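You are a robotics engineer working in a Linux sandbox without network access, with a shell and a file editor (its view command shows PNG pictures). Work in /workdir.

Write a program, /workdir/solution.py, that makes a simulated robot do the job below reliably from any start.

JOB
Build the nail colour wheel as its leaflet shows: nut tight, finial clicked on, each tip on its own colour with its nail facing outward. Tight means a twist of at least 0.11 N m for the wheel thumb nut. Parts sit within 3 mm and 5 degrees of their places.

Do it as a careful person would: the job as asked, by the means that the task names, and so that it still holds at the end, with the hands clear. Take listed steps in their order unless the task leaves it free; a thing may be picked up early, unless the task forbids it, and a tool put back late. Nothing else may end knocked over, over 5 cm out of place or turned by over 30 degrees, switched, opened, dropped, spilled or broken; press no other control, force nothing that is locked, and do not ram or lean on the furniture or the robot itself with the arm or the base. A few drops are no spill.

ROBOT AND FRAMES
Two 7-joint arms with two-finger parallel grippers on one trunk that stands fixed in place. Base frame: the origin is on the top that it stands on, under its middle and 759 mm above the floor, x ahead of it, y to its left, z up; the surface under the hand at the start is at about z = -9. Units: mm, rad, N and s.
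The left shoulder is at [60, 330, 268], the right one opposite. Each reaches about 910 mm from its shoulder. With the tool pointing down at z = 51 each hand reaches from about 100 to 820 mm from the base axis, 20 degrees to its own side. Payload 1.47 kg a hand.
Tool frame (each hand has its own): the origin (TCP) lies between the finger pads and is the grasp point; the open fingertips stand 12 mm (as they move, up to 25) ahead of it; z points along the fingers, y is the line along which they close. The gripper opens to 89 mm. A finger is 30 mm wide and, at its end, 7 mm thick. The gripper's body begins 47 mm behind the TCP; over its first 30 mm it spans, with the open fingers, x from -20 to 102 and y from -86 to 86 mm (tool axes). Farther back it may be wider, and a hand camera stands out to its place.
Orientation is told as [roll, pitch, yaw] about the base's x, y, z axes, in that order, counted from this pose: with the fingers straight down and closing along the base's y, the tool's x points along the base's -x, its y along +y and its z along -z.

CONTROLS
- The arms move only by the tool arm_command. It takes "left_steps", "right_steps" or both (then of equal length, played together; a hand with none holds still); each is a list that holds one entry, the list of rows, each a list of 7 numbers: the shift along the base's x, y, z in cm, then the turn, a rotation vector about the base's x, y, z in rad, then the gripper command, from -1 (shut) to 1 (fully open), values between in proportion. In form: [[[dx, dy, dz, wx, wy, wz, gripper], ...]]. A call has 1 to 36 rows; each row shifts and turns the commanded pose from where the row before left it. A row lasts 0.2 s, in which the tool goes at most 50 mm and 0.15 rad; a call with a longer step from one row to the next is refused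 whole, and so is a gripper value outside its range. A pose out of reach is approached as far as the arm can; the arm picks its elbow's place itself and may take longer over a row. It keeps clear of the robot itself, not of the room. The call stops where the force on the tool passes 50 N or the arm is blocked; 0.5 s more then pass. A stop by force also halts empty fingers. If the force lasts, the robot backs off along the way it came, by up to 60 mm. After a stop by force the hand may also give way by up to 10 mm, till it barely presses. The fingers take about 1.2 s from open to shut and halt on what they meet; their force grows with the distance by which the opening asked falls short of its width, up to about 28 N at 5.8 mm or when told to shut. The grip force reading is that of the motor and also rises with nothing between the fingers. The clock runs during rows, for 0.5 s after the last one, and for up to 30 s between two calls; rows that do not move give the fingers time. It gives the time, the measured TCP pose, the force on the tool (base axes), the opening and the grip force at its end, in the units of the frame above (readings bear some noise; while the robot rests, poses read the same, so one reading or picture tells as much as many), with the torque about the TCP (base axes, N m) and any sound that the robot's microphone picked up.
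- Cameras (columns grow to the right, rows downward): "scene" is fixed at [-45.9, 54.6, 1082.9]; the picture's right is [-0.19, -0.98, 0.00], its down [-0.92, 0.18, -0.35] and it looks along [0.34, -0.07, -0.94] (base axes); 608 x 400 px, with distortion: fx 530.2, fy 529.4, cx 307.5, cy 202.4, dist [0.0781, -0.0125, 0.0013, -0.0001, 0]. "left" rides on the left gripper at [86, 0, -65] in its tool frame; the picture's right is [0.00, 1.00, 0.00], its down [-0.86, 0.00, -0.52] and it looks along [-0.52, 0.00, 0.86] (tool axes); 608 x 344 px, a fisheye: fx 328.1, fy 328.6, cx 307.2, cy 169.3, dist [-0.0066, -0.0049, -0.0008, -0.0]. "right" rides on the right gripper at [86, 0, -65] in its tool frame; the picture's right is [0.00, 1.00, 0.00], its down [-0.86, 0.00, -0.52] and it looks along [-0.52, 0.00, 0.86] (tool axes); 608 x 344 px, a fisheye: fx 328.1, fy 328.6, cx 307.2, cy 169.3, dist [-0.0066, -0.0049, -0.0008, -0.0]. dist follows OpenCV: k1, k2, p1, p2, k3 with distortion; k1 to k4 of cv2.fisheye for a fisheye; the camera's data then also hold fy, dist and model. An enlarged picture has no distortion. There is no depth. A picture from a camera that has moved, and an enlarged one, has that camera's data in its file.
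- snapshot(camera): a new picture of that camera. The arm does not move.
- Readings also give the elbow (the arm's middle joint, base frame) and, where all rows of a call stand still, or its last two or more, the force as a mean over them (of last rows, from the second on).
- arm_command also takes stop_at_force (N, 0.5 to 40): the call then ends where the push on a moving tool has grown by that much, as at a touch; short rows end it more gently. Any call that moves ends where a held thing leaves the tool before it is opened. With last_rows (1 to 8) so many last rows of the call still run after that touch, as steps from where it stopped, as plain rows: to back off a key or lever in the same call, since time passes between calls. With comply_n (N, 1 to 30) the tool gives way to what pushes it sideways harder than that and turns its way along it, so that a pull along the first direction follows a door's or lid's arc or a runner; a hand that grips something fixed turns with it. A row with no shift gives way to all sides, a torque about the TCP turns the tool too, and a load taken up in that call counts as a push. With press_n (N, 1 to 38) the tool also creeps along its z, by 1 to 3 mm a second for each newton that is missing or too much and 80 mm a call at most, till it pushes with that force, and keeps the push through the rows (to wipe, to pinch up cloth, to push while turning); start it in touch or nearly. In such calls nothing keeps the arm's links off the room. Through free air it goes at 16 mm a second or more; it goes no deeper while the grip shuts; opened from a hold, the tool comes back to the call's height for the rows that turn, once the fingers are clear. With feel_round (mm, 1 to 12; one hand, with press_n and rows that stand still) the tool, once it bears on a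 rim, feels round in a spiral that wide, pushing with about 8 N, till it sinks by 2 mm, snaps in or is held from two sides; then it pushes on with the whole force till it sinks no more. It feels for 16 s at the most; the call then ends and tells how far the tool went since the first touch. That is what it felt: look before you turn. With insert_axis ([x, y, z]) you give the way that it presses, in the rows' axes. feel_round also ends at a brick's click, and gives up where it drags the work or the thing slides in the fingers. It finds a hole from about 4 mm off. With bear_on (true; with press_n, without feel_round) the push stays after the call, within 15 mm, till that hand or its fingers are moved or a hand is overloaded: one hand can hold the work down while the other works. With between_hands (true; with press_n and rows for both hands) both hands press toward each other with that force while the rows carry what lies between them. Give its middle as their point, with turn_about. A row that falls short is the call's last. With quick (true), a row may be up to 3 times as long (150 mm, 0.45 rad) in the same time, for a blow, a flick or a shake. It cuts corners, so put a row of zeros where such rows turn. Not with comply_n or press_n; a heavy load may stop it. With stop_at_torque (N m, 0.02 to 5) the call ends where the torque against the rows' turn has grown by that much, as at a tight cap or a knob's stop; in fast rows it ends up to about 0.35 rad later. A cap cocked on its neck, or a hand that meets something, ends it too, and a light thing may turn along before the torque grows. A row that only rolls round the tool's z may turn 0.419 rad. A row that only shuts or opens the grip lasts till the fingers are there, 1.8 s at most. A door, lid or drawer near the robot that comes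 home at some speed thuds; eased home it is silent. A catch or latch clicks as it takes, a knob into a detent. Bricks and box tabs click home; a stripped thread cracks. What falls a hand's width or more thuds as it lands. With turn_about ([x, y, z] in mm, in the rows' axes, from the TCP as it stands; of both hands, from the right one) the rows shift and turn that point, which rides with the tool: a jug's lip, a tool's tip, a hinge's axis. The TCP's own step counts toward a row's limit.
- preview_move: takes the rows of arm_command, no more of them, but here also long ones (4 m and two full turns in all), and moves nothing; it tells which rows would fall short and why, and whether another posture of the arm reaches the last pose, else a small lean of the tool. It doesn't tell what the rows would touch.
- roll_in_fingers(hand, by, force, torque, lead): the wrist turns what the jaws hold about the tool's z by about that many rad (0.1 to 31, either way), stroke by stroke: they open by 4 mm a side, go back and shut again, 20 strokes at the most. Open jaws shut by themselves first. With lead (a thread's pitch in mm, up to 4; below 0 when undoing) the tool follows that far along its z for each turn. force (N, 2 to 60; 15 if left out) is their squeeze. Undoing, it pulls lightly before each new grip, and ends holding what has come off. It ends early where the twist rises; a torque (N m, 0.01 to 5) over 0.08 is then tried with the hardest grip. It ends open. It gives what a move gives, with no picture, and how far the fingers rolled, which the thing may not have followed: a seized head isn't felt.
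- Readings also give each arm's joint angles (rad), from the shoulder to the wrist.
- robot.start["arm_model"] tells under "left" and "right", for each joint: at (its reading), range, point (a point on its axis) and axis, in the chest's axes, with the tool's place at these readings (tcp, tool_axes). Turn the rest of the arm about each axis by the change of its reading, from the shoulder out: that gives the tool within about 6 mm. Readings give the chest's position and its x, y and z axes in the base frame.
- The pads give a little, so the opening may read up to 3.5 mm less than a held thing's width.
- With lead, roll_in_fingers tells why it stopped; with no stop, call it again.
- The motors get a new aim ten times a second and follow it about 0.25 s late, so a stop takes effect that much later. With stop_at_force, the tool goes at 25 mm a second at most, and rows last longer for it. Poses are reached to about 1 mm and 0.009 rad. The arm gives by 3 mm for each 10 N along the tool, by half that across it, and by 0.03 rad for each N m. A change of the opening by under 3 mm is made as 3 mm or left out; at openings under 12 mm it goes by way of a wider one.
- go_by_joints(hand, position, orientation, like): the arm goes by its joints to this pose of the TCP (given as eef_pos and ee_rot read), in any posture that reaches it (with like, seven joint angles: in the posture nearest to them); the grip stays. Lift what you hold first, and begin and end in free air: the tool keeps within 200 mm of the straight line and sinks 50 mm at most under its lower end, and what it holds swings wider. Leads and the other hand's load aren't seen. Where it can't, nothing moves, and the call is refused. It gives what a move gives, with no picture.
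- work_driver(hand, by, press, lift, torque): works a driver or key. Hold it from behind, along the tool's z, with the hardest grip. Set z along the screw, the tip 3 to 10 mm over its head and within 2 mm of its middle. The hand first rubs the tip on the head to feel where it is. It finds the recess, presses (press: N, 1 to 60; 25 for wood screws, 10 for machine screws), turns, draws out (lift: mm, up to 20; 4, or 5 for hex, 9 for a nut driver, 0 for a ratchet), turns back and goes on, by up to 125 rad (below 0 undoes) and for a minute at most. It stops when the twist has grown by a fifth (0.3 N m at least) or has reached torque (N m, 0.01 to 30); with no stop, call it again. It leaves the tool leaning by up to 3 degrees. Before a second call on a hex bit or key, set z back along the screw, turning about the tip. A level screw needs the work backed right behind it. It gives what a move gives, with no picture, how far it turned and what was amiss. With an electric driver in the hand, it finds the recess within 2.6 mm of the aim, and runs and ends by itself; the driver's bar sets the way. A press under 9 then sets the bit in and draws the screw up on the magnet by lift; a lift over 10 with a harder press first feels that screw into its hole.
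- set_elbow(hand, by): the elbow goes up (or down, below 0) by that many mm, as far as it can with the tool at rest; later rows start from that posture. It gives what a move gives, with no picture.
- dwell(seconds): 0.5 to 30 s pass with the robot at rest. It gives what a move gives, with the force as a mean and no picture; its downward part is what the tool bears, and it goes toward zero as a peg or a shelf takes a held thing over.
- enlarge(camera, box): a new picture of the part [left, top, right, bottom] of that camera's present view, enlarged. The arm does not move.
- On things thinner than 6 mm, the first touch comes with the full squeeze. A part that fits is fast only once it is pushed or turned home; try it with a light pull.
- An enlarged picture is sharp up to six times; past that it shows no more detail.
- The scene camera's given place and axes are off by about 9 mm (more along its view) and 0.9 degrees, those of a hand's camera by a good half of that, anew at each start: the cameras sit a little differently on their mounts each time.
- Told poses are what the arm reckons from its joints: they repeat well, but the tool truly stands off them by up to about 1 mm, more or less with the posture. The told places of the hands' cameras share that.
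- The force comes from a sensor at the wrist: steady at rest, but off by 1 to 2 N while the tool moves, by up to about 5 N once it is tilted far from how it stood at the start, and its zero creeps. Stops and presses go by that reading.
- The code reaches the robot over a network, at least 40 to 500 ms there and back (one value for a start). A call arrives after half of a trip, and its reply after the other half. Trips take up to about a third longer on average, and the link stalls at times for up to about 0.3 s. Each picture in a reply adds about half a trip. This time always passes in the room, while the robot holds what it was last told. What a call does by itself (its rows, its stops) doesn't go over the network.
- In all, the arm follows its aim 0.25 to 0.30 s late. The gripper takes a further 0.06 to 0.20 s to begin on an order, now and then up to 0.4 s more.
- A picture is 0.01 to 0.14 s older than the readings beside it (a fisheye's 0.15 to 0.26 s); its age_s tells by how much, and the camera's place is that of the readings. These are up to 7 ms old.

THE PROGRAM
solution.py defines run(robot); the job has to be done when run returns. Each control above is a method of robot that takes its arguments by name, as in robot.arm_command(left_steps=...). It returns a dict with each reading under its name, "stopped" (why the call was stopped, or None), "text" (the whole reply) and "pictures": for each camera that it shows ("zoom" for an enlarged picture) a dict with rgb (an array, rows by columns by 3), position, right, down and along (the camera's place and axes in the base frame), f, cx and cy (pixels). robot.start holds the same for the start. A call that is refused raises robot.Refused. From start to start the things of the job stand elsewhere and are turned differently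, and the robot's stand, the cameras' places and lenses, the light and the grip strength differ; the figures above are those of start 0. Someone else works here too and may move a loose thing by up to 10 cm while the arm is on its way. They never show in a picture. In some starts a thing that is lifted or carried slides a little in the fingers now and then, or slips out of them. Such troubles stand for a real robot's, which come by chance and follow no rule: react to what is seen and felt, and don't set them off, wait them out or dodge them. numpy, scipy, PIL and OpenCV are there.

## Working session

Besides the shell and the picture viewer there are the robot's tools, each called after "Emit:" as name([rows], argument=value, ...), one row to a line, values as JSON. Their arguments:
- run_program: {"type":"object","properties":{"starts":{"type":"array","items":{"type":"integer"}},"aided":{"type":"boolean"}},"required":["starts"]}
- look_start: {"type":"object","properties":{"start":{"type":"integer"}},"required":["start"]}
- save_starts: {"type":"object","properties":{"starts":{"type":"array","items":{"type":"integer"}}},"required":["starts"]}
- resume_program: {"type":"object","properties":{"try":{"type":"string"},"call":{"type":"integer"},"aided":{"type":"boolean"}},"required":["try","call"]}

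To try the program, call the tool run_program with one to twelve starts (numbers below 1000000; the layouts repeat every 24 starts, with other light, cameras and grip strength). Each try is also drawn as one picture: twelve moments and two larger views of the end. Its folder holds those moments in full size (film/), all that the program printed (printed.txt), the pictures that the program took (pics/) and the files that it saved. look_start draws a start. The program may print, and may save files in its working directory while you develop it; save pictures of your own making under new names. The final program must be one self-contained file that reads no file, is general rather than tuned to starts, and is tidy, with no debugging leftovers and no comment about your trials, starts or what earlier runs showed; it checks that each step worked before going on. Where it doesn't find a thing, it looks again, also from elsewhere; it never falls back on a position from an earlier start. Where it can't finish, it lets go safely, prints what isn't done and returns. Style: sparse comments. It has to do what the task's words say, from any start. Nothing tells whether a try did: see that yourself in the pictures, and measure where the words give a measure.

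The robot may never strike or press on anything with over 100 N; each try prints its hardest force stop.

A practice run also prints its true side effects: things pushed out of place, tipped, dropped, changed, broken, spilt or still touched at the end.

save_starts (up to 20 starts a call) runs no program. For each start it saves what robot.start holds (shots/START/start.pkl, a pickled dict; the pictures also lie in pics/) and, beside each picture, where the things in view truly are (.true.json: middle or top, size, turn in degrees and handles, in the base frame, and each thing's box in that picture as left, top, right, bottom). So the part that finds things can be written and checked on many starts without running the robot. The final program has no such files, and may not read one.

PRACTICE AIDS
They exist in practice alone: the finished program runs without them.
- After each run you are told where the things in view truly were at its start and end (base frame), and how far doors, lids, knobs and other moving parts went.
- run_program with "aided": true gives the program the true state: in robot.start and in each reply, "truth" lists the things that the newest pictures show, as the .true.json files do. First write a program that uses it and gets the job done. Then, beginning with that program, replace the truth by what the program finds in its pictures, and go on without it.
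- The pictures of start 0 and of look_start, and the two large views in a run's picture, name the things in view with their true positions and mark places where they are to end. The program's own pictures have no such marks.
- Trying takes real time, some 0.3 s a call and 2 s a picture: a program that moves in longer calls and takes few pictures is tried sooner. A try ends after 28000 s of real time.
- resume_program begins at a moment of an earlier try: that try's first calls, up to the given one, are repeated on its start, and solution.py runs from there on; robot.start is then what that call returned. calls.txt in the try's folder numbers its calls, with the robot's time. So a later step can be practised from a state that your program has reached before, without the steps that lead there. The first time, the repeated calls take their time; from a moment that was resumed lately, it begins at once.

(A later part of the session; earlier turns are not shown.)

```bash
        return (all(space.allows(arm, pose, 40) for pose in nut)
                and all(any(space.allows(arm, pose, 28) for pose in poses) for poses in pegs))

    def choose_site(self):
        """Where to build, and with which arm: where the foot stands if that will do, else close by."""
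        foot, space = self.parts['foot'], self.space(self.parts.values())
        here, spots = foot.pose[:3, 3], self.level_spots(62)
        spots = spots[self.on_board(spots) & (space.tree.query(spots + 40 * Z)[0] > 95)]
        others = [part for part in self.parts.values() if part is not foot]

        def effort(spot):
            crowd = [part.shape.radius * 3 for part in others if norm(part.middle - spot) < 100 + part.shape.radius]
            return norm(spot - here) + sum(crowd) + 2 * max(0, min(abs(norm((spot - arm.shoulder)[:2]) - 440) for arm in self.arms) - 130)

        sites = sorted(spots, key=effort)
        if tilt_of(foot.pose) < 0.035 and np.ptp(self.ground(here + lathe([(40, 0)])[0])) == 0:
            sites.insert(0, here)
        for site in sites:
            for arm in sorted(self.arms, key=lambda a: abs(norm((site - a.shoulder)[:2]) - 440)):
                if abs(norm((site - arm.shoulder)[:2]) - 440) < 165 and self.can_build(arm, site, space):
                    self.builder, self.site = arm, site
                    return
        raise Trouble('there is no place to build within reach')

    def is_workable(self, arm, part, move):
        """Whether the whole carry has a clear way that the arm can follow."""
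        space, gap = self.space([part]), GRIPS[part.kind].width + SPARE
        load = place(inverse(move.grasp), part.shape.cloud)
        ends = [pose @ move.grasp for pose in (part.pose, move.goal)]
        hovers = [space.hover(arm, pose, gap, load) for pose in ends]
        if any(pose is None for pose in hovers):
            return False
        first, last = map(arm.polar, hovers)
        coming, going = self.space().route(arm, arm.here(), first, gap), space.route(arm, first, last, gap, load)
        return bool(coming and going) and arm.can_follow([*coming, arm.polar(ends[0]), *going, arm.polar(ends[1])])
E
cat > dev/src/80_hands.py <<'E'
# ---------------------------------------------------------------- handling the parts

class Handler(Planner):
    def __init__(self, robot):
        super().__init__(robot)
        self.measured = set()

    def anchor(self):
        return self.parts['wheel' if self.parts.get('wheel') in self.stack else 'foot']

    def shift_stack(self, change):
        for part in self.stack:
            part.pose = change @ part.pose
        self.site = self.parts['foot'].pose[:3, 3]

    def fit_stack(self, views, spread=FREE, camera=None):
        """Brings what is built up to date from these pictures; False if they do not show it there."""
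        anchor = self.anchor()
        shape, above = anchor.shape, self.stack[self.stack.index(anchor) + 1:]
        spins = (0, -0.21, 0.21) if anchor.kind == 'wheel' else (0,)
        pose = best(refine(shape, anchor.pose @ turn(Z * spin), views, 4, spread) for spin in spins).pose
        if anchor.kind == 'wheel':
            pose = min((pose @ turn(Z * spin) for spin in around(10)), key=lambda p: wheel_misfit(p, views))
        views = [view.without(place(pose @ inverse(anchor.pose), part.cloud) for part in above) for view in views]
        score, pose = refine(shape, pose, views, 1.5, spread)
        if score < 0.3:
            return False
        if camera:
            pose = refine(shape, pose, views, 1.0, spread, camera).pose
        self.shift_stack(pose @ inverse(anchor.pose))
        return True

    def measure_stack(self, arm, count=3, camera=None):
        anchor = self.anchor()
        if self.fit_stack(self.look(arm, anchor.middle, 92, count), camera=camera):
            return
        views = self.look(arm, anchor.middle, 180, 3)
        if views:
            score, pose = large_fit(anchor.kind, views, anchor.middle, (130, 130, 0))
            if score > 0.25:
                self.shift_stack(pose @ inverse(anchor.pose))
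        if not self.fit_stack(self.look(arm, anchor.middle, 92, count), camera=camera):
            raise Trouble(f'the {anchor.kind} is not to be seen')

    def get_bearings(self, arm):
        """Each arm trues its camera on the foot or the wheel before it works on them."""
        if (arm, self.anchor()) not in self.measured:
            self.measure_stack(arm, 7, arm.camera)
            self.measured.add((arm, self.anchor()))

    def pick(self, arm, part, grasp):
        width, tool = GRIPS[part.kind].width, part.pose @ grasp
        above = self.space([part]).hover(arm, tool, width + SPARE, None)
        if above is None:
            raise NoWay(f'there is no room over the {part.kind}')
        arm.grip(width + SPARE)
        self.travel(arm, above)
        views = self.unhidden([arm.zoom(part.middle, part.shape.radius + 8)], part.middle)
        score, pose = refine(part.shape, part.pose, views, 1.5, (2, 2, 0.05, 1e-4, 1e-4, 0.01))
        if score < 0.25 or norm(pose[:3, 3] - part.pose[:3, 3]) > 2.5:
            raise Trouble(f'the {part.kind} has moved')
        arm.move(frame(approach(tool) * 5) @ tool, stop_at_force=5)
        if arm.move(tool, step=2, stop_at_force=4):
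            arm.move(frame(approach(tool)) @ arm.aim)
        if norm(arm.pose[:3, 3] - tool[:3, 3]) > 4:
            raise Trouble(f'the fingers met something on their way to the {part.kind}')
        arm.grip(0)
        if abs(arm.gap - width + 0.5) > 2.5:
            arm.grip(max(arm.gap, width) + SPARE)
            raise Trouble(f'the fingers missed the {part.kind}')
        hold = inverse(arm.pose) @ part.pose
        pivot = place(hold, GRIPS[part.kind].height * Z)
        squared = turn(np.cross(hold[:3, 2], unit(hold[:3, 2] * (1, 0, 1))))
        arm.held, arm.hold = part, frame(pivot * (1, 0, 1)) @ squared @ frame(-pivot) @ hold

    def withdraw(self, arm):
        """Backs out to where the hand and its load are free to travel."""
        above = self.space().hover(arm, arm.aim, arm.gap, arm.load, 30)
        if arm.move(frame(approach(arm.aim) * 70) @ arm.aim if above is None else above, step=12):
            raise Trouble(arm.reply['stopped'])

    def check_hold(self, arm):
        """Measures how the held part sits in the fingers."""
        part = arm.held
        if abs(arm.gap - GRIPS[part.kind].width + 0.5) > 3:
            raise Trouble(f'the {part.kind} has slipped')
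        middle = place(arm.hold, part.shape.middle)
        view = arm.zoom(place(arm.pose, middle), part.shape.radius + 10, between_fingers=True)
        view.told = inverse(arm.pose) @ view.told
        spread = (2, 0.5, 2, 0.003, 0.1, 0.02)
        fit = refine(part.shape, arm.hold, [view], 1.5, spread)
        if fit.score < 0.5:
            turns = [turn(Y * tilt) @ frame(axes=arm.hold[:3, :3]) for tilt in np.linspace(-0.6, 0.6, 13)]
            rough = search(part.shape, [view], turns, block(middle, (12, 0, 15), 1.0), 0.8, keep=4, cues=80)
            fit = best([fit, *(refine(part.shape, pose, [view], 1.0, spread) for _, pose in rough)])
        if fit.score < 0.3:
            raise Trouble(f'the {part.kind} does not sit right in the fingers')
        arm.hold = fit.pose

    def set_down(self, arm, goal):
        part, tool = arm.held, goal @ inverse(arm.hold)
        if not arm.move(frame(5 * Z) @ tool, stop_at_force=5):
            arm.move(frame(-4 * Z) @ tool, step=1.5, stop_at_force=3.5)
        if abs(lean_of(tool)) > 0.2:
            arm.move(frame(0.8 * Z) @ arm.aim)
        self.release(arm)

    def release(self, arm):
        part, arm.held = arm.held, None
        part.pose = arm.pose @ arm.hold
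        arm.grip(GRIPS[part.kind].width + SPARE)
        self.withdraw(arm)

    def carry(self, arm, goal, rise):
        space, gap = self.space(), GRIPS[arm.held.kind].width + SPARE
        tool = goal @ inverse(arm.hold)
        above = space.hover(arm, tool, gap, arm.load, rise)
        if above is None or not space.allows(arm, tool, gap, None, 0.5):
            raise NoWay(f'there is no room to put the {arm.held.kind}')
        self.travel(arm, above, space)

    def park(self, arm, goal):
        self.carry(arm, goal, 30)
        self.set_down(arm, goal)

    def aim_at_seat(self, arm, spin):
        """Brings the held part over its seat, by pictures of both; returns the seat."""
        part = arm.held
        for _ in range(4):
            seat = self.seat(part) @ spin
            planned = seat @ inverse(arm.hold)
            self.carry(arm, seat, {'collar': 100, 'wheel': 70, 'tip': 60}.get(part.kind, 50))
            self.check_hold(arm)
            held = [place(arm.pose, arm.load)]
            if part.kind != 'wheel':
                view = arm.zoom(self.anchor().middle, 90).without(held)
                if not self.fit_stack([view], (5, 5, 1e-3, 1e-5, 1e-5, 0.3)):
                    self.measure_stack(arm)
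                    continue
            seat = self.seat(part) @ spin
            if part.kind in ('collar', 'nut', 'finial'):
                foot = self.parts['foot'].pose
                view = arm.zoom(place(foot, 90 * Z), 20).without(held)
                score, post = refine(SHAPES['post'], foot, [view], 0.8, (1, 1, 1e-3, 1e-5, 1e-5, 1e-5))
                if score > GOOD_FIT:
                    seat = post @ inverse(foot) @ seat
            if norm((seat @ inverse(arm.hold) - planned)[:3, 3]) < 4:
                return seat
        raise Trouble(f'the {part.kind} could not be lined up')

    def mount(self, arm, goal):
        """Lowers the held part on to the post or its peg, feeling for the way in if it catches."""
        part = arm.held
        spin = inverse(self.seat(part)) @ goal
        if part.kind == 'wheel':
            self.confirm_foot(arm)
        seat = self.aim_at_seat(arm, spin)
        tool = seat @ inverse(arm.hold)
        proud = SEATS[part.kind][2] if part.kind in SEATS else 0
        entry = PEG_HEIGHT if part.kind == 'tip' else self.parts['foot'].pose[2, 3] + POST_HEIGHT - seat[2, 3]
        if arm.move(frame((entry + 3) * Z) @ tool, stop_at_force=5):
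            raise Trouble(f'the {part.kind} met something on its way')
        for attempt in range(4):
            if attempt:
                arm.play([arm.aim], press_n=9, feel_round=3, insert_axis=[0, 0, -1])
            else:
                arm.move(frame((proud - 2) * Z) @ tool, step=2, stop_at_force=6)
            if arm.pose[2, 3] - tool[2, 3] < proud + 2.5:
                return self.release(arm)
        raise Trouble(f'the {part.kind} did not go on')

    def confirm_foot(self, arm):
        """The held wheel hides the foot from above, so it is checked from the side."""
        foot = self.parts['foot']
        score, pose = refine(foot.shape, foot.pose, self.look(arm, foot.middle, 80, 1), 2, (5, 5, 1e-3, 1e-5, 1e-5, 1e-5))
        if score < 0.25 or norm(pose[:3, 3] - foot.pose[:3, 3]) > 2.5:
            self.measure_stack(arm)

    def shift_part(self, part, onto_stack):
        """Makes one move with a part: on to its seat if that is wanted and possible, else to a better place."""
        rest = 1.38 if part.kind == 'finial' else np.pi / 2
        ways = [None] * onto_stack + [(0,), (-0.2, 0.2)] + [(-rest, rest)] * bool(tilt_of(part.pose) > 0.6)
        for tilts, arm in itertools.product(ways, sorted(self.arms, key=lambda a: a is not self.builder)):
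            def plan():
                return self.parking_moves(arm, part, tilts) if tilts else self.mounting_moves(arm, part)

            if not plan():
                continue
            if not tilts:
                self.get_bearings(arm)
            self.locate(arm, part)
            move = next((move for move in plan()[:16] if self.is_workable(arm, part, move)), None)
            if move:
                self.pick(arm, part, move.grasp)
                self.withdraw(arm)
                if tilts:
                    self.park(arm, move.goal)
                else:
                    self.mount(arm, move.goal)
                return self.locate(arm, part)
        raise NoWay(f'the {part.kind} cannot be reached')

    def recover(self):
        """Gets the working hand free, empty and into an easy posture."""
        arm = self.active
        if arm is None:
            return
        arm.play([])
        part = arm.held
        if part and arm.gap < 0.4 * GRIPS[part.kind].width:
            part.pose, arm.held = frame(arm.pose[:3, 3] * (1, 1, 0)), None
        if not self.space().aloft(arm, arm.aim, arm.gap, arm.load):
            self.withdraw(arm)
        if arm.held:
            self.put_aside(arm)

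    def put_aside(self, arm):
        part, grasp, space = arm.held, inverse(arm.hold), self.space()
        goals = [(cost + 5 * tilt_of(goal) + space.cost(arm, goal @ grasp, arm.gap + SPARE), goal)
                 for goal, cost in self.parked(part, grasp, self.free_spots(arm, part), (0, -1.5, 1.5))]
        for goal in [goal for _, goal in sorted(goals, key=lambda pair: pair[0])[:20]] + [part.pose]:
            with contextlib.suppress(NoWay):
                return self.park(arm, goal)
        raise Trouble(f'there is nowhere to put the {part.kind}')

    def unwind(self, arm):
        """Brings the elbow back up."""
        pose = arm.pose_at([0, 430, 400, 0, 0, 0])
        self.use(arm)
        self.travel(arm, pose)
        arm.control('go_by_joints', position=pose[:3, 3].tolist(), orientation=[0, 0, np.pi],
                    like=[0, -0.3, 0, 2, 0, 1.3, 0])
E
cat > dev/src/90_job.py <<'E'
# ---------------------------------------------------------------- the job

NUT_TORQUE = 0.16


class Job(Handler):
    def __init__(self, robot):
        super().__init__(robot)
        self.failures = (Trouble, robot.Refused)

    def persist(self, step, *arguments, tries=8):
        """Repeats a step until it reports that it is done."""
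        for _ in range(tries):
            try:
                if step(*arguments):
                    return True
            except self.failures as trouble:
                print(f'Trying again: {trouble}')
                self.regroup(isinstance(trouble, NoWay))
        return False

    def regroup(self, unwind):
        for _ in range(3):
            with contextlib.suppress(*self.failures):
                self.recover()
                if unwind and self.active:
                    self.unwind(self.active)
                return

    def find(self, name):
        if name not in self.parts:
            self.seek()
        if name not in self.parts:
            raise Trouble(f'the {name} is not to be seen')
        return self.parts[name]

    def make_room(self, spared=()):
        """Moves one part away from the building site; True once none is left there."""
        for part in self.loose():
            if part.name not in ('foot', *spared) and self.in_the_way(part.cloud, 0).any():
                self.shift_part(part, onto_stack=False)
                return False
        return True

    def stand_foot(self):
        """Sees that the foot stands level where an arm can work all round it."""
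        foot = self.find('foot')
        self.locate(self.handiest(foot.middle), foot)
        self.choose_site()
        if norm(self.site - foot.pose[:3, 3]) < 1:
            self.stack = [foot]
            return True
        if not self.persist(self.make_room, tries=12):
            raise Trouble('the way for the foot is not free')
        goals = [(frame(self.site) @ turn(Z * bearing(foot.pose[:3, 0])), 0)]
        for arm in sorted(self.arms, key=lambda a: a is not self.builder):
            for move in self.moves(arm, foot, (0, -15, 15, -30, 30), 12, lambda grasp: goals)[:12]:
                self.use(arm)
                if self.is_workable(arm, foot, move):
                    self.pick(arm, foot, move.grasp)
                    self.haul_foot(arm, move.goal)
                    return False
        raise NoWay('the foot cannot be reached')

    def haul_foot(self, arm, goal):
        """The foot is heavy, so it is carried just clear of the board."""
        foot, end = arm.held, frame(6 * Z) @ goal @ inverse(arm.hold)
        start = frame((*arm.aim[:2, 3], end[2, 3] + 60 * tilt_of(foot.pose)), end[:3, :3])
        if arm.move(start, step=4) or arm.move(end, step=10):
            self.release(arm)
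        else:
            self.set_down(arm, goal)

    def is_seated(self, part):
        offset = inverse(self.seat(part)) @ part.pose
        if part.kind != 'tip':
            return norm(offset[:2, 3]) < 3 and -3 < offset[2, 3] < SEATS[part.kind][2] + 3 and tilt_of(offset) < 0.15
        on_wheel = inverse(self.parts['wheel'].pose) @ part.pose
        facing = wrap(bearing(on_wheel[:3, 0]) - bearing(on_wheel[:3, 3]))
        return (abs(norm(on_wheel[:2, 3]) - PEG_RING) < 2 and abs(offset[1, 3]) < 15 and abs(offset[2, 3]) < 2
                and np.hypot(tilt_of(offset), facing) < 0.055)

    def add(self, name):
        """Takes a part one step nearer to its seat; True once it is there for good."""
        part = self.find(name)
        if not self.is_seated(part):
            if name == 'wheel':
                self.persist(self.make_room, ('wheel',))
            self.shift_part(part, onto_stack=True)
            if not self.is_seated(part):
                return False
        if name == 'nut':
            self.tighten(self.builder)
        if name == 'finial':
            self.click(self.builder)
        if name != 'wheel':
            part.pose = self.seat(part)
        self.stack.append(part)
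        return True

    def come_down_on_post(self, arm, part, height, opening):
        """Brings the fingertips to this height over the seat of a part on the post."""
        self.use(arm)
        spot = place(self.seat(part), (height + fingertip(opening)) * Z)
        tool = arm.pose_at([*arm.polar(frame(spot))[:3], 0, 0, 0])
        arm.grip(opening)
        self.travel(arm, frame(45 * Z) @ tool)
        if arm.move(tool, stop_at_force=5):
            raise Trouble(f'the fingers met something on their way to the {part.kind}')

    def height_over_seat(self, arm, part):
        self.locate(arm, part)
        return part.pose[2, 3] - self.seat(part)[2, 3]

    def tighten(self, arm):
        nut = self.parts['nut']
        self.come_down_on_post(arm, nut, nut.pose[2, 3] - self.seat(nut)[2, 3] + 4, 38)
        tight = any('rose to the torque' in arm.control('roll_in_fingers', by=31, lead=1.0, torque=NUT_TORQUE)
                    for _ in range(6))
        self.withdraw(arm)
        if self.height_over_seat(arm, nut) > 1.5 or not tight:
            raise Trouble('the nut is not tight')

    def click(self, arm):
        finial = self.parts['finial']
        self.come_down_on_post(arm, finial, finial.pose[2, 3] - self.seat(finial)[2, 3] + 35, 0)
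        heard = False
        for force in (20, 30, 38):
            if not heard:
                arm.play([arm.aim] * 8, press_n=force)
                heard = 'snap' in arm.reply['text'] or 'click' in arm.reply['text']
        self.withdraw(arm)
        if self.height_over_seat(arm, finial) > (2.5 if heard else 1.0):
            raise Trouble('the finial has not clicked on')

    def build(self):
        self.survey()
        self.seek()
        if not self.persist(self.stand_foot):
            return
        for name in LEAFLET_ORDER[1:]:
            if not self.persist(self.add, name) and name not in SHADES:
                return

    def stand_clear(self):
        self.regroup(unwind=False)
        with contextlib.suppress(*self.failures):
            self.use(None)


def run(robot):
    job = Job(robot)
    try:
        job.build()
    except job.failures as trouble:
        print(f'Stopped: {trouble}')
    job.stand_clear()
    undone = [name for name in LEAFLET_ORDER if job.parts.get(name) not in job.stack]
    print(f'Not in place: {", ".join(undone)}' if undone else 'The colour wheel is built.')
E
cat > dev/trace.py <<'E'
import pickle, time, traceback, os, json
np.set_printoptions(precision=1, suppress=True, linewidth=250)
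S = dict(job=None, depth=0, n=0, truth=[], fits=[], t0=time.time(), views=[])
def log(*a):
    j = S['job']; t = max(x.reply['time'] for x in j.arms) if j else 0
    with open('out.txt', 'a') as f: print(f"{S['n']:4d} {t:6.0f}", ' ' * S['depth'] + ' '.join(str(round(float(x), 2)) if isinstance(x, (float, np.floating)) else str(x) for x in a), file=f)
def brief(x):
    if isinstance(x, Part): return f'{x.name}{x.middle}t{np.degrees(tilt_of(x.pose)):.0f}'
    if isinstance(x, Arm): return x.name[0]
    if isinstance(x, (str, bool, int)): return str(x)
    if isinstance(x, np.ndarray) and x.shape == (3,): return str(x.round())
    return ''
def pack(v): return (cv2.imencode('.jpg', v.rgb[:, :, ::-1], [1, 97, cv2.IMWRITE_JPEG_SAMPLING_FACTOR, cv2.IMWRITE_JPEG_SAMPLING_FACTOR_444])[1], cv2.imencode('.png', v.open)[1], v.told, v.f, v.centre, v.camera.error.copy(), v.camera.gain)
def state(j):
    return dict(parts={k: p.pose for k, p in j.parts.items()}, stack=[p.name for p in j.stack], table=j.table, board=j.board, leaflet=j.leaflet and j.leaflet.pose, clutter=j.clutter, site=j.site,
                builder=j.builder and j.arms.index(j.builder), active=j.active and j.arms.index(j.active), measured=[(j.arms.index(a), p.name) for a, p in j.measured],
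                arms=[(a.camera.error, a.camera.gain, a.aim, a.opening, a.held and a.held.name, a.hold, {k: v for k, v in a.reply.items() if k != 'pictures'}) for a in j.arms])
def restore(j, s, replies=False):
    j.parts = {k: Part(k, p) for k, p in s['parts'].items()}; j.stack = [j.parts[k] for k in s['stack']]
    j.table, j.board, j.leaflet, j.clutter, j.site = s['table'], s['board'], Part('leaflet', s['leaflet']), s['clutter'], s['site']
    j.builder, j.active = (None if s[k] is None else j.arms[s[k]] for k in ('builder', 'active'))
    j.measured = {(j.arms[a], j.parts[p]) for a, p in s['measured']}
    for a, (e, g, aim, o, h, hold, r) in zip(j.arms, s['arms']):
        a.camera.error, a.camera.gain, a.aim, a.opening, a.held, a.hold = e, g, aim, o, h and j.parts[h], hold
        if replies: a.reply = r
def hook(cls, name, after=None, before=True, keep=False):
    f = getattr(cls, name)
    def g(self, *a, **k):
        head = name + ' ' + ' '.join(filter(None, map(brief, a)))
        if before: log(head)
        if keep: pickle.dump(state(self), open(f"state_{S['n']}.pkl", 'wb'))
        S['depth'] += 1; n = len(S['fits']); r = 'raised'; old = state(self)
        try:
            r = f(self, *a, **k); return r
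        except Exception as e:
            if not getattr(e, 'seen', 0): e.seen = 1; log('!!', type(e).__name__, e, 'in', [x.name for x in traceback.extract_tb(e.__traceback__)][1:], self.active and (self.active.here().round(2).tolist(), self.active.reading('joint angles')))
            raise
        finally:
            S['depth'] -= 1
            if after:
                try: log(head if not before else ' >', *after(self, r, S['fits'][n:], old, *a))
                except Exception as e: log('log error', name, repr(e))
    setattr(cls, name, g)
_refine = refine
def refine(shape, pose, views, *a, **k):
    r = _refine(shape, pose, views, *a, **k); S['fits'].append((r.score, r.pose, next(n for n in SHAPES if SHAPES[n] is shape), views, pose))
    if len(S['fits']) > 80: S['fits'][-80] = S['fits'][-80][:3]
    return r
def save(tag, f):
    with open('fits.pkl', 'ab') as o: pickle.dump((S['n'], tag, f[2], f[0], f[1], f[4], [pack(v) for v in f[3]], S['truth']), o)
def terr(pose, kind):
    m = place(pose, SHAPES[kind].middle); T = [t for t in S['truth'] if 'centre' in t and norm(m - t['centre']) < 12]
    if not T: return ''
    return f"err{m - T[0]['centre']}" + (f" yaw{np.degrees(wrap(bearing(pose[:3, 0]) + np.pi / 2 - np.radians(T[0]['yaw']))):.1f}" if kind == 'tip' and T[0]['tilt'] < 20 else '') + f" T{T[0]['tilt']}"
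def a_examine(j, r, F, old, *a):
    if F: f = max(F[-30:], key=lambda f: f[0]); f = [g for g in F if g[2] == f[2]][-1]; save('examine', f)
    return ('->', brief(r), f[0] if F else '', terr(r.pose, r.kind) if isinstance(r, Part) else '')
def a_hold(j, r, F, old, arm):
    if not F: return ('gap', arm.gap)
    f = max(F, key=lambda f: f[0]); save('hold', f[:4] + (F[0][4],)); h = old['arms'][j.arms.index(arm)][5]; c = GRIPS[arm.held.kind].height * Z
    return (F[0][0], f[0], 'd', place(f[1], c) - place(h, c), np.degrees(rotation_between(h, f[1])), 'gap', arm.gap, terr(arm.pose @ f[1], arm.held.kind))
def a_stack(j, r, F, old, views, *a):
    save('stack', F[-1]); p = old['parts'][j.anchor().name]
    return (len(views), r, F[-1][0], (F[-1][1] - p)[:3, 3], np.degrees(rotation_between(p, F[-1][1])), 'tilt', np.degrees(tilt_of(F[-1][1])), *((j.active.camera.error - old['arms'][old['active']][0]) * (1, 1, 1, 1e3, 1e3, 1e3),) * (len(views) > 3))
def a_aim(j, r, F, old, arm, *a):
    if F and F[-1][2] == 'post': save('post', F[-1])
    S['goal'] = None if isinstance(r, str) else (r @ inverse(arm.hold))[:3, 3]
    return ('post', F[-1][0], (F[-1][1] - F[-1][4])[:3, 3]) if F and F[-1][2] == 'post' else ()
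def a_seated(j, r, F, old, p):
    o = inverse(j.seat(p)) @ p.pose
    return (r, o[:3, 3], np.degrees(rotation_between(np.eye(4), o)) if p.kind == 'tip' else np.degrees(tilt_of(o))) if norm(o[:3, 3]) < 40 else (r,)
def a_pick(j, r, F, old, arm, p, g):
    if F: save('pick', F[-1])
    return (F[-1][0] if F else '', (F[-1][1] - F[-1][4])[:3, 3] if F else '', 'polar', arm.here().round(2).tolist(), 'bite', bite(p.kind, inverse(g)), 'gap', arm.gap, 'q', arm.reading('joint angles'))
for n in ('survey', 'seek', 'hunt', 'tighten', 'click', 'recover', 'put_aside', 'unwind', 'haul_foot', 'measure_stack'): hook(Job, n)
hook(Job, 'add', keep=True); hook(Job, 'stand_foot', keep=True); hook(Job, 'shift_part', keep=True)
hook(Job, 'examine', a_examine, False); hook(Job, 'check_hold', a_hold, False); hook(Job, 'fit_stack', a_stack, False); hook(Job, 'aim_at_seat', a_aim, False)
hook(Job, 'is_seated', a_seated, False); hook(Job, 'pick', a_pick, False)
hook(Job, 'choose_site', lambda j, *a: (brief(j.builder), j.site, 'table', j.table, 'clutter', len(j.clutter)), False)
hook(Job, 'is_workable', lambda j, r, F, o, arm, p, m: (r, m.cost), False)
hook(Job, 'mount', lambda j, *a: (S.update(goal=None) or '', 'q', j.active.reading('joint angles')), False)
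_set_down = Job.set_down
def set_down(j, arm, goal):
    S['goal'] = (goal @ inverse(arm.hold))[:3, 3]; log('set_down', goal[:3, 3], arm.here().round(2).tolist())
    try: _set_down(j, arm, goal)
    finally: S['goal'] = None
Job.set_down = set_down
_init = Job.__init__
def init(j, robot): _init(j, robot); S['job'] = j
Job.__init__ = init
class Spy:
    def __init__(self, r): self.r = r; self.start = r.start; self.Refused = r.Refused
    def __getattr__(self, name):
        def call(**k):
            S['n'] += 1
            r = getattr(self.r, name)(**k)
            if r.get('truth') and name == 'enlarge': S['truth'] = r['truth']
            h = k.get('hand') or ('left' if 'left_steps' in k else 'right')
            if name not in ('enlarge', 'preview_move', 'snapshot'):
                extra = [l for l in r['text'].split('\n') if l and not l.startswith(('left_', 'right_', 'chest', 'time', 'truth'))]
                if r.get('stopped') or name != 'arm_command' or 'press_n' in k or 'heard' in r['text'] or (S.get('goal') is not None and 'stop_at_force' in k):
                    log('*', name[:4], *[f'{a[:5]}={b}' for a, b in k.items() if a in ('stop_at_force', 'press_n', 'feel_round')], np.array(r[h + '_eef_pos']) - (0 if S.get('goal') is None else S['goal']), 'F', np.array(r[h + '_wrist_force']), ' | '.join(extra)[:260])
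            return r
        return call
_run = run
def run(robot):
    try: _run(Spy(robot))
    except Exception: log(traceback.format_exc()); raise
    finally: log('real', time.time() - S['t0']); pickle.dump(state(S['job']), open('state_end.pkl', 'wb'))
E
dev/build.sh dev/trace.py; head -12 runs/017_start33/calls.txt; grep -c preview runs/017_start33/calls.txt; df -h /workdir | tail -1
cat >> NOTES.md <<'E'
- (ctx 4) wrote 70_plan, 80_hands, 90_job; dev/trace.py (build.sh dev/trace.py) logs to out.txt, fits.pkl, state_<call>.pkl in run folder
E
```

```text
1960 solution.py
1 1.2 s arm_command
2 2.3 s arm_command
3 8.1 s arm_command
4 14.1 s arm_command
5 15.2 s arm_command
6 15.3 s enlarge
7 15.3 s enlarge
8 17.4 s arm_command
9 17.4 s enlarge
10 17.5 s enlarge
11 19.5 s arm_command
12 19.5 s enlarge
50
/dev/vda        252G  2.3G   79G   3% /
```

Emit:
run_program(starts=[39,33], aided=true)

```text
start 39: the program crashed; ended at 80 s after 72 calls; force stops 0; side effects: none; picture: runs/018_start39/film.png
truly, at the start (base frame, mm): wheel foot middle [355.0, -261.0, 51.0], turned 43.0 degrees; wheel collar middle [484.0, -373.0, 19.0], turned -74.0 degrees; shade wheel middle [160.0, -128.0, 15.0], turned 63.0 degrees; shade tip middle [524.0, -397.0, 29.0], turned -36.0 degrees; shade tip middle [785.0, -496.0, 21.0], turned -176.0 degrees; shade tip middle [677.0, -302.0, 29.0], turned 123.0 degrees; shade tip middle [685.0, -405.0, 29.0], turned -114.0 degrees; shade tip middle [531.0, -354.0, 29.0], turned -52.0 degrees; shade tip middle [768.0, -355.0, 29.0], turned -89.0 degrees; shade tip middle [595.0, -404.0, 29.0], turned -32.0 degrees; shade tip middle [645.0, -388.0, 29.0], turned 49.0 degrees; shade tip middle [641.0,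 -573.0, 21.0], turned -116.0 degrees; shade tip middle [493.0, -299.0, 29.0], turned -62.0 degrees; wheel thumb nut middle [302.0, -160.0, 12.0], turned -33.0 degrees; wheel finial middle [600.0, -281.0, 16.0], turned -105.0 degrees; colour wheel leaflet middle [521.0, -21.0, 129.0], turned -32.0 degrees
truly, at the end (base frame, mm): wheel foot middle [355.0, -261.0, 51.0], turned 43.0 degrees; wheel collar middle [484.0, -373.0, 19.0], turned -74.0 degrees; shade wheel middle [160.0, -128.0, 15.0], turned 63.0 degrees; shade tip middle [524.0, -397.0, 29.0], turned -36.0 degrees; shade tip middle [785.0, -496.0, 21.0], turned -176.0 degrees; shade tip middle [677.0, -302.0, 29.0], turned 123.0 degrees; shade tip middle [685.0, -405.0, 29.0], turned -114.0 degrees; shade tip middle [531.0, -354.0, 29.0], turned -52.0 degrees; shade tip middle [768.0, -355.0, 29.0], turned -89.0 degrees; shade tip middle [595.0, -404.0, 29.0], turned -32.0 degrees; shade tip middle [645.0, -388.0, 29.0], turned 49.0 degrees; shade tip middle [641.0, -573.0, 21.0], turned -116.0 degrees; shade tip middle [493.0, -299.0, 29.0], turned -62.0 degrees; wheel thumb nut middle [302.0, -160.0, 12.0], turned -33.0 degrees; wheel finial middle [600.0, -281.0, 16.0], turned -105.0 degrees
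Traceback (most recent call last):
  File "solution.py", line 1958, in run
    try: _run(Spy(robot))
         ~~~~^^^^^^^^^^^^
  File "solution.py", line 1844, in run
    job.build()
    ~~~~~~~~~^^
  File "solution.py", line 1827, in build
    self.survey()
    ~~~~~~~~~~~^^
  File "solution.py", line 1885, in g
    r = f(self, *a, **k); return r
  File "solution.py", line 1162, in survey
    self.find_clutter(points, top)
    ~~~~~~~~~~~~~~~~~^^^^^^^^^^^^^
  File "solution.py", line 1180, in find_clutter
    wide = wide[sample(widely_coloured(top, 2.0), top.project(wide)) > 0]
                ~~~~~~^^^^^^^^^^^^^^^^^^^^^^^^^^^^^^^^^^^^^^^^^^^^^^
  File "solution.py", line 405, in sample
    return cv2.remap(image, shaped, None, mode).reshape(spots.shape[:-1] + image.shape[2:])
           ~~~~~~~~~^^^^^^^^^^^^^^^^^^^^^^^^^^^
cv2.error: OpenCV(4.12.0) /io/opencv/modules/imgproc/src/imgwarp.cpp:1713: error: (-215:Assertion failed) dst.cols < SHRT_MAX && dst.rows < SHRT_MAX && src.cols < SHRT_MAX && src.rows < SHRT_MAX in function 'remap'

start 33: the program crashed; ended at 76 s after 72 calls; force stops 0; side effects: none; picture: runs/018_start33/film.png
truly, at the start (base frame, mm): wheel foot middle [382.0, 281.0, 55.0], turned 155.0 degrees; wheel collar middle [461.0, 459.0, 11.0], turned 34.0 degrees; shade wheel middle [607.0, 505.0, 19.0], turned -87.0 degrees; shade tip middle [88.0, 6.0, 9.0], turned 132.0 degrees; shade tip middle [128.0, 182.0, 9.0], turned -141.0 degrees; shade tip middle [248.0, 177.0, 33.0], turned 96.0 degrees; shade tip middle [472.0, 362.0, 33.0], turned 156.0 degrees; shade tip middle [236.0, 285.0, 9.0], turned 38.0 degrees; shade tip middle [220.0, -44.0, 33.0], turned 141.0 degrees; shade tip middle [214.0, 131.0,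 33.0], turned 52.0 degrees; shade tip middle [249.0, 36.0, 33.0], turned 166.0 degrees; shade tip middle [51.0, 151.0, 25.0], turned -166.0 degrees; shade tip middle [176.0, -19.0, 33.0], turned -176.0 degrees; wheel thumb nut middle [527.0, 362.0, 15.0], turned -139.0 degrees; wheel finial middle [522.0, 300.0, 20.0], turned 120.0 degrees; colour wheel leaflet middle [576.0, 82.0, 133.0], turned -142.0 degrees
truly, at the end (base frame, mm): wheel foot middle [382.0, 281.0, 55.0], turned 155.0 degrees; wheel collar middle [461.0, 459.0, 11.0], turned 34.0 degrees; shade wheel middle [607.0, 505.0, 19.0], turned -87.0 degrees; shade tip middle [88.0, 6.0, 9.0], turned 132.0 degrees; shade tip middle [128.0, 182.0, 9.0], turned -141.0 degrees; shade tip middle [248.0, 177.0, 33.0], turned 96.0 degrees; shade tip middle [472.0, 362.0, 33.0], turned 156.0 degrees; shade tip middle [236.0, 285.0, 9.0], turned 38.0 degrees; shade tip middle [220.0, -44.0, 33.0], turned 141.0 degrees; shade tip middle [214.0, 131.0, 33.0], turned 52.0 degrees; shade tip middle [249.0, 36.0, 33.0], turned 166.0 degrees; shade tip middle [51.0, 151.0, 25.0], turned -166.0 degrees; shade tip middle [176.0, -19.0, 33.0], turned -176.0 degrees; wheel thumb nut middle [527.0, 362.0, 15.0], turned -139.0 degrees; wheel finial middle [522.0, 300.0, 20.0], turned 120.0 degrees
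Traceback (most recent call last):
  File "solution.py", line 1958, in run
    try: _run(Spy(robot))
         ~~~~^^^^^^^^^^^^
  File "solution.py", line 1844, in run
    job.build()
    ~~~~~~~~~^^
  File "solution.py", line 1827, in build
    self.survey()
    ~~~~~~~~~~~^^
  File "solution.py", line 1885, in g
    r = f(self, *a, **k); return r
  File "solution.py", line 1162, in survey
    self.find_clutter(points, top)
    ~~~~~~~~~~~~~~~~~^^^^^^^^^^^^^
  File "solution.py", line 1180, in find_clutter
    wide = wide[sample(widely_coloured(top, 2.0), top.project(wide)) > 0]
                ~~~~~~^^^^^^^^^^^^^^^^^^^^^^^^^^^^^^^^^^^^^^^^^^^^^^
  File "solution.py", line 405, in sample
    return cv2.remap(image, shaped, None, mode).reshape(spots.shape[:-1] + image.shape[2:])
           ~~~~~~~~~^^^^^^^^^^^^^^^^^^^^^^^^^^^
cv2.error: OpenCV(4.12.0) /io/opencv/modules/imgproc/src/imgwarp.cpp:1713: error: (-215:Assertion failed) dst.cols < SHRT_MAX && dst.rows < SHRT_MAX && src.cols < SHRT_MAX && src.rows < SHRT_MAX in function 'remap'
```

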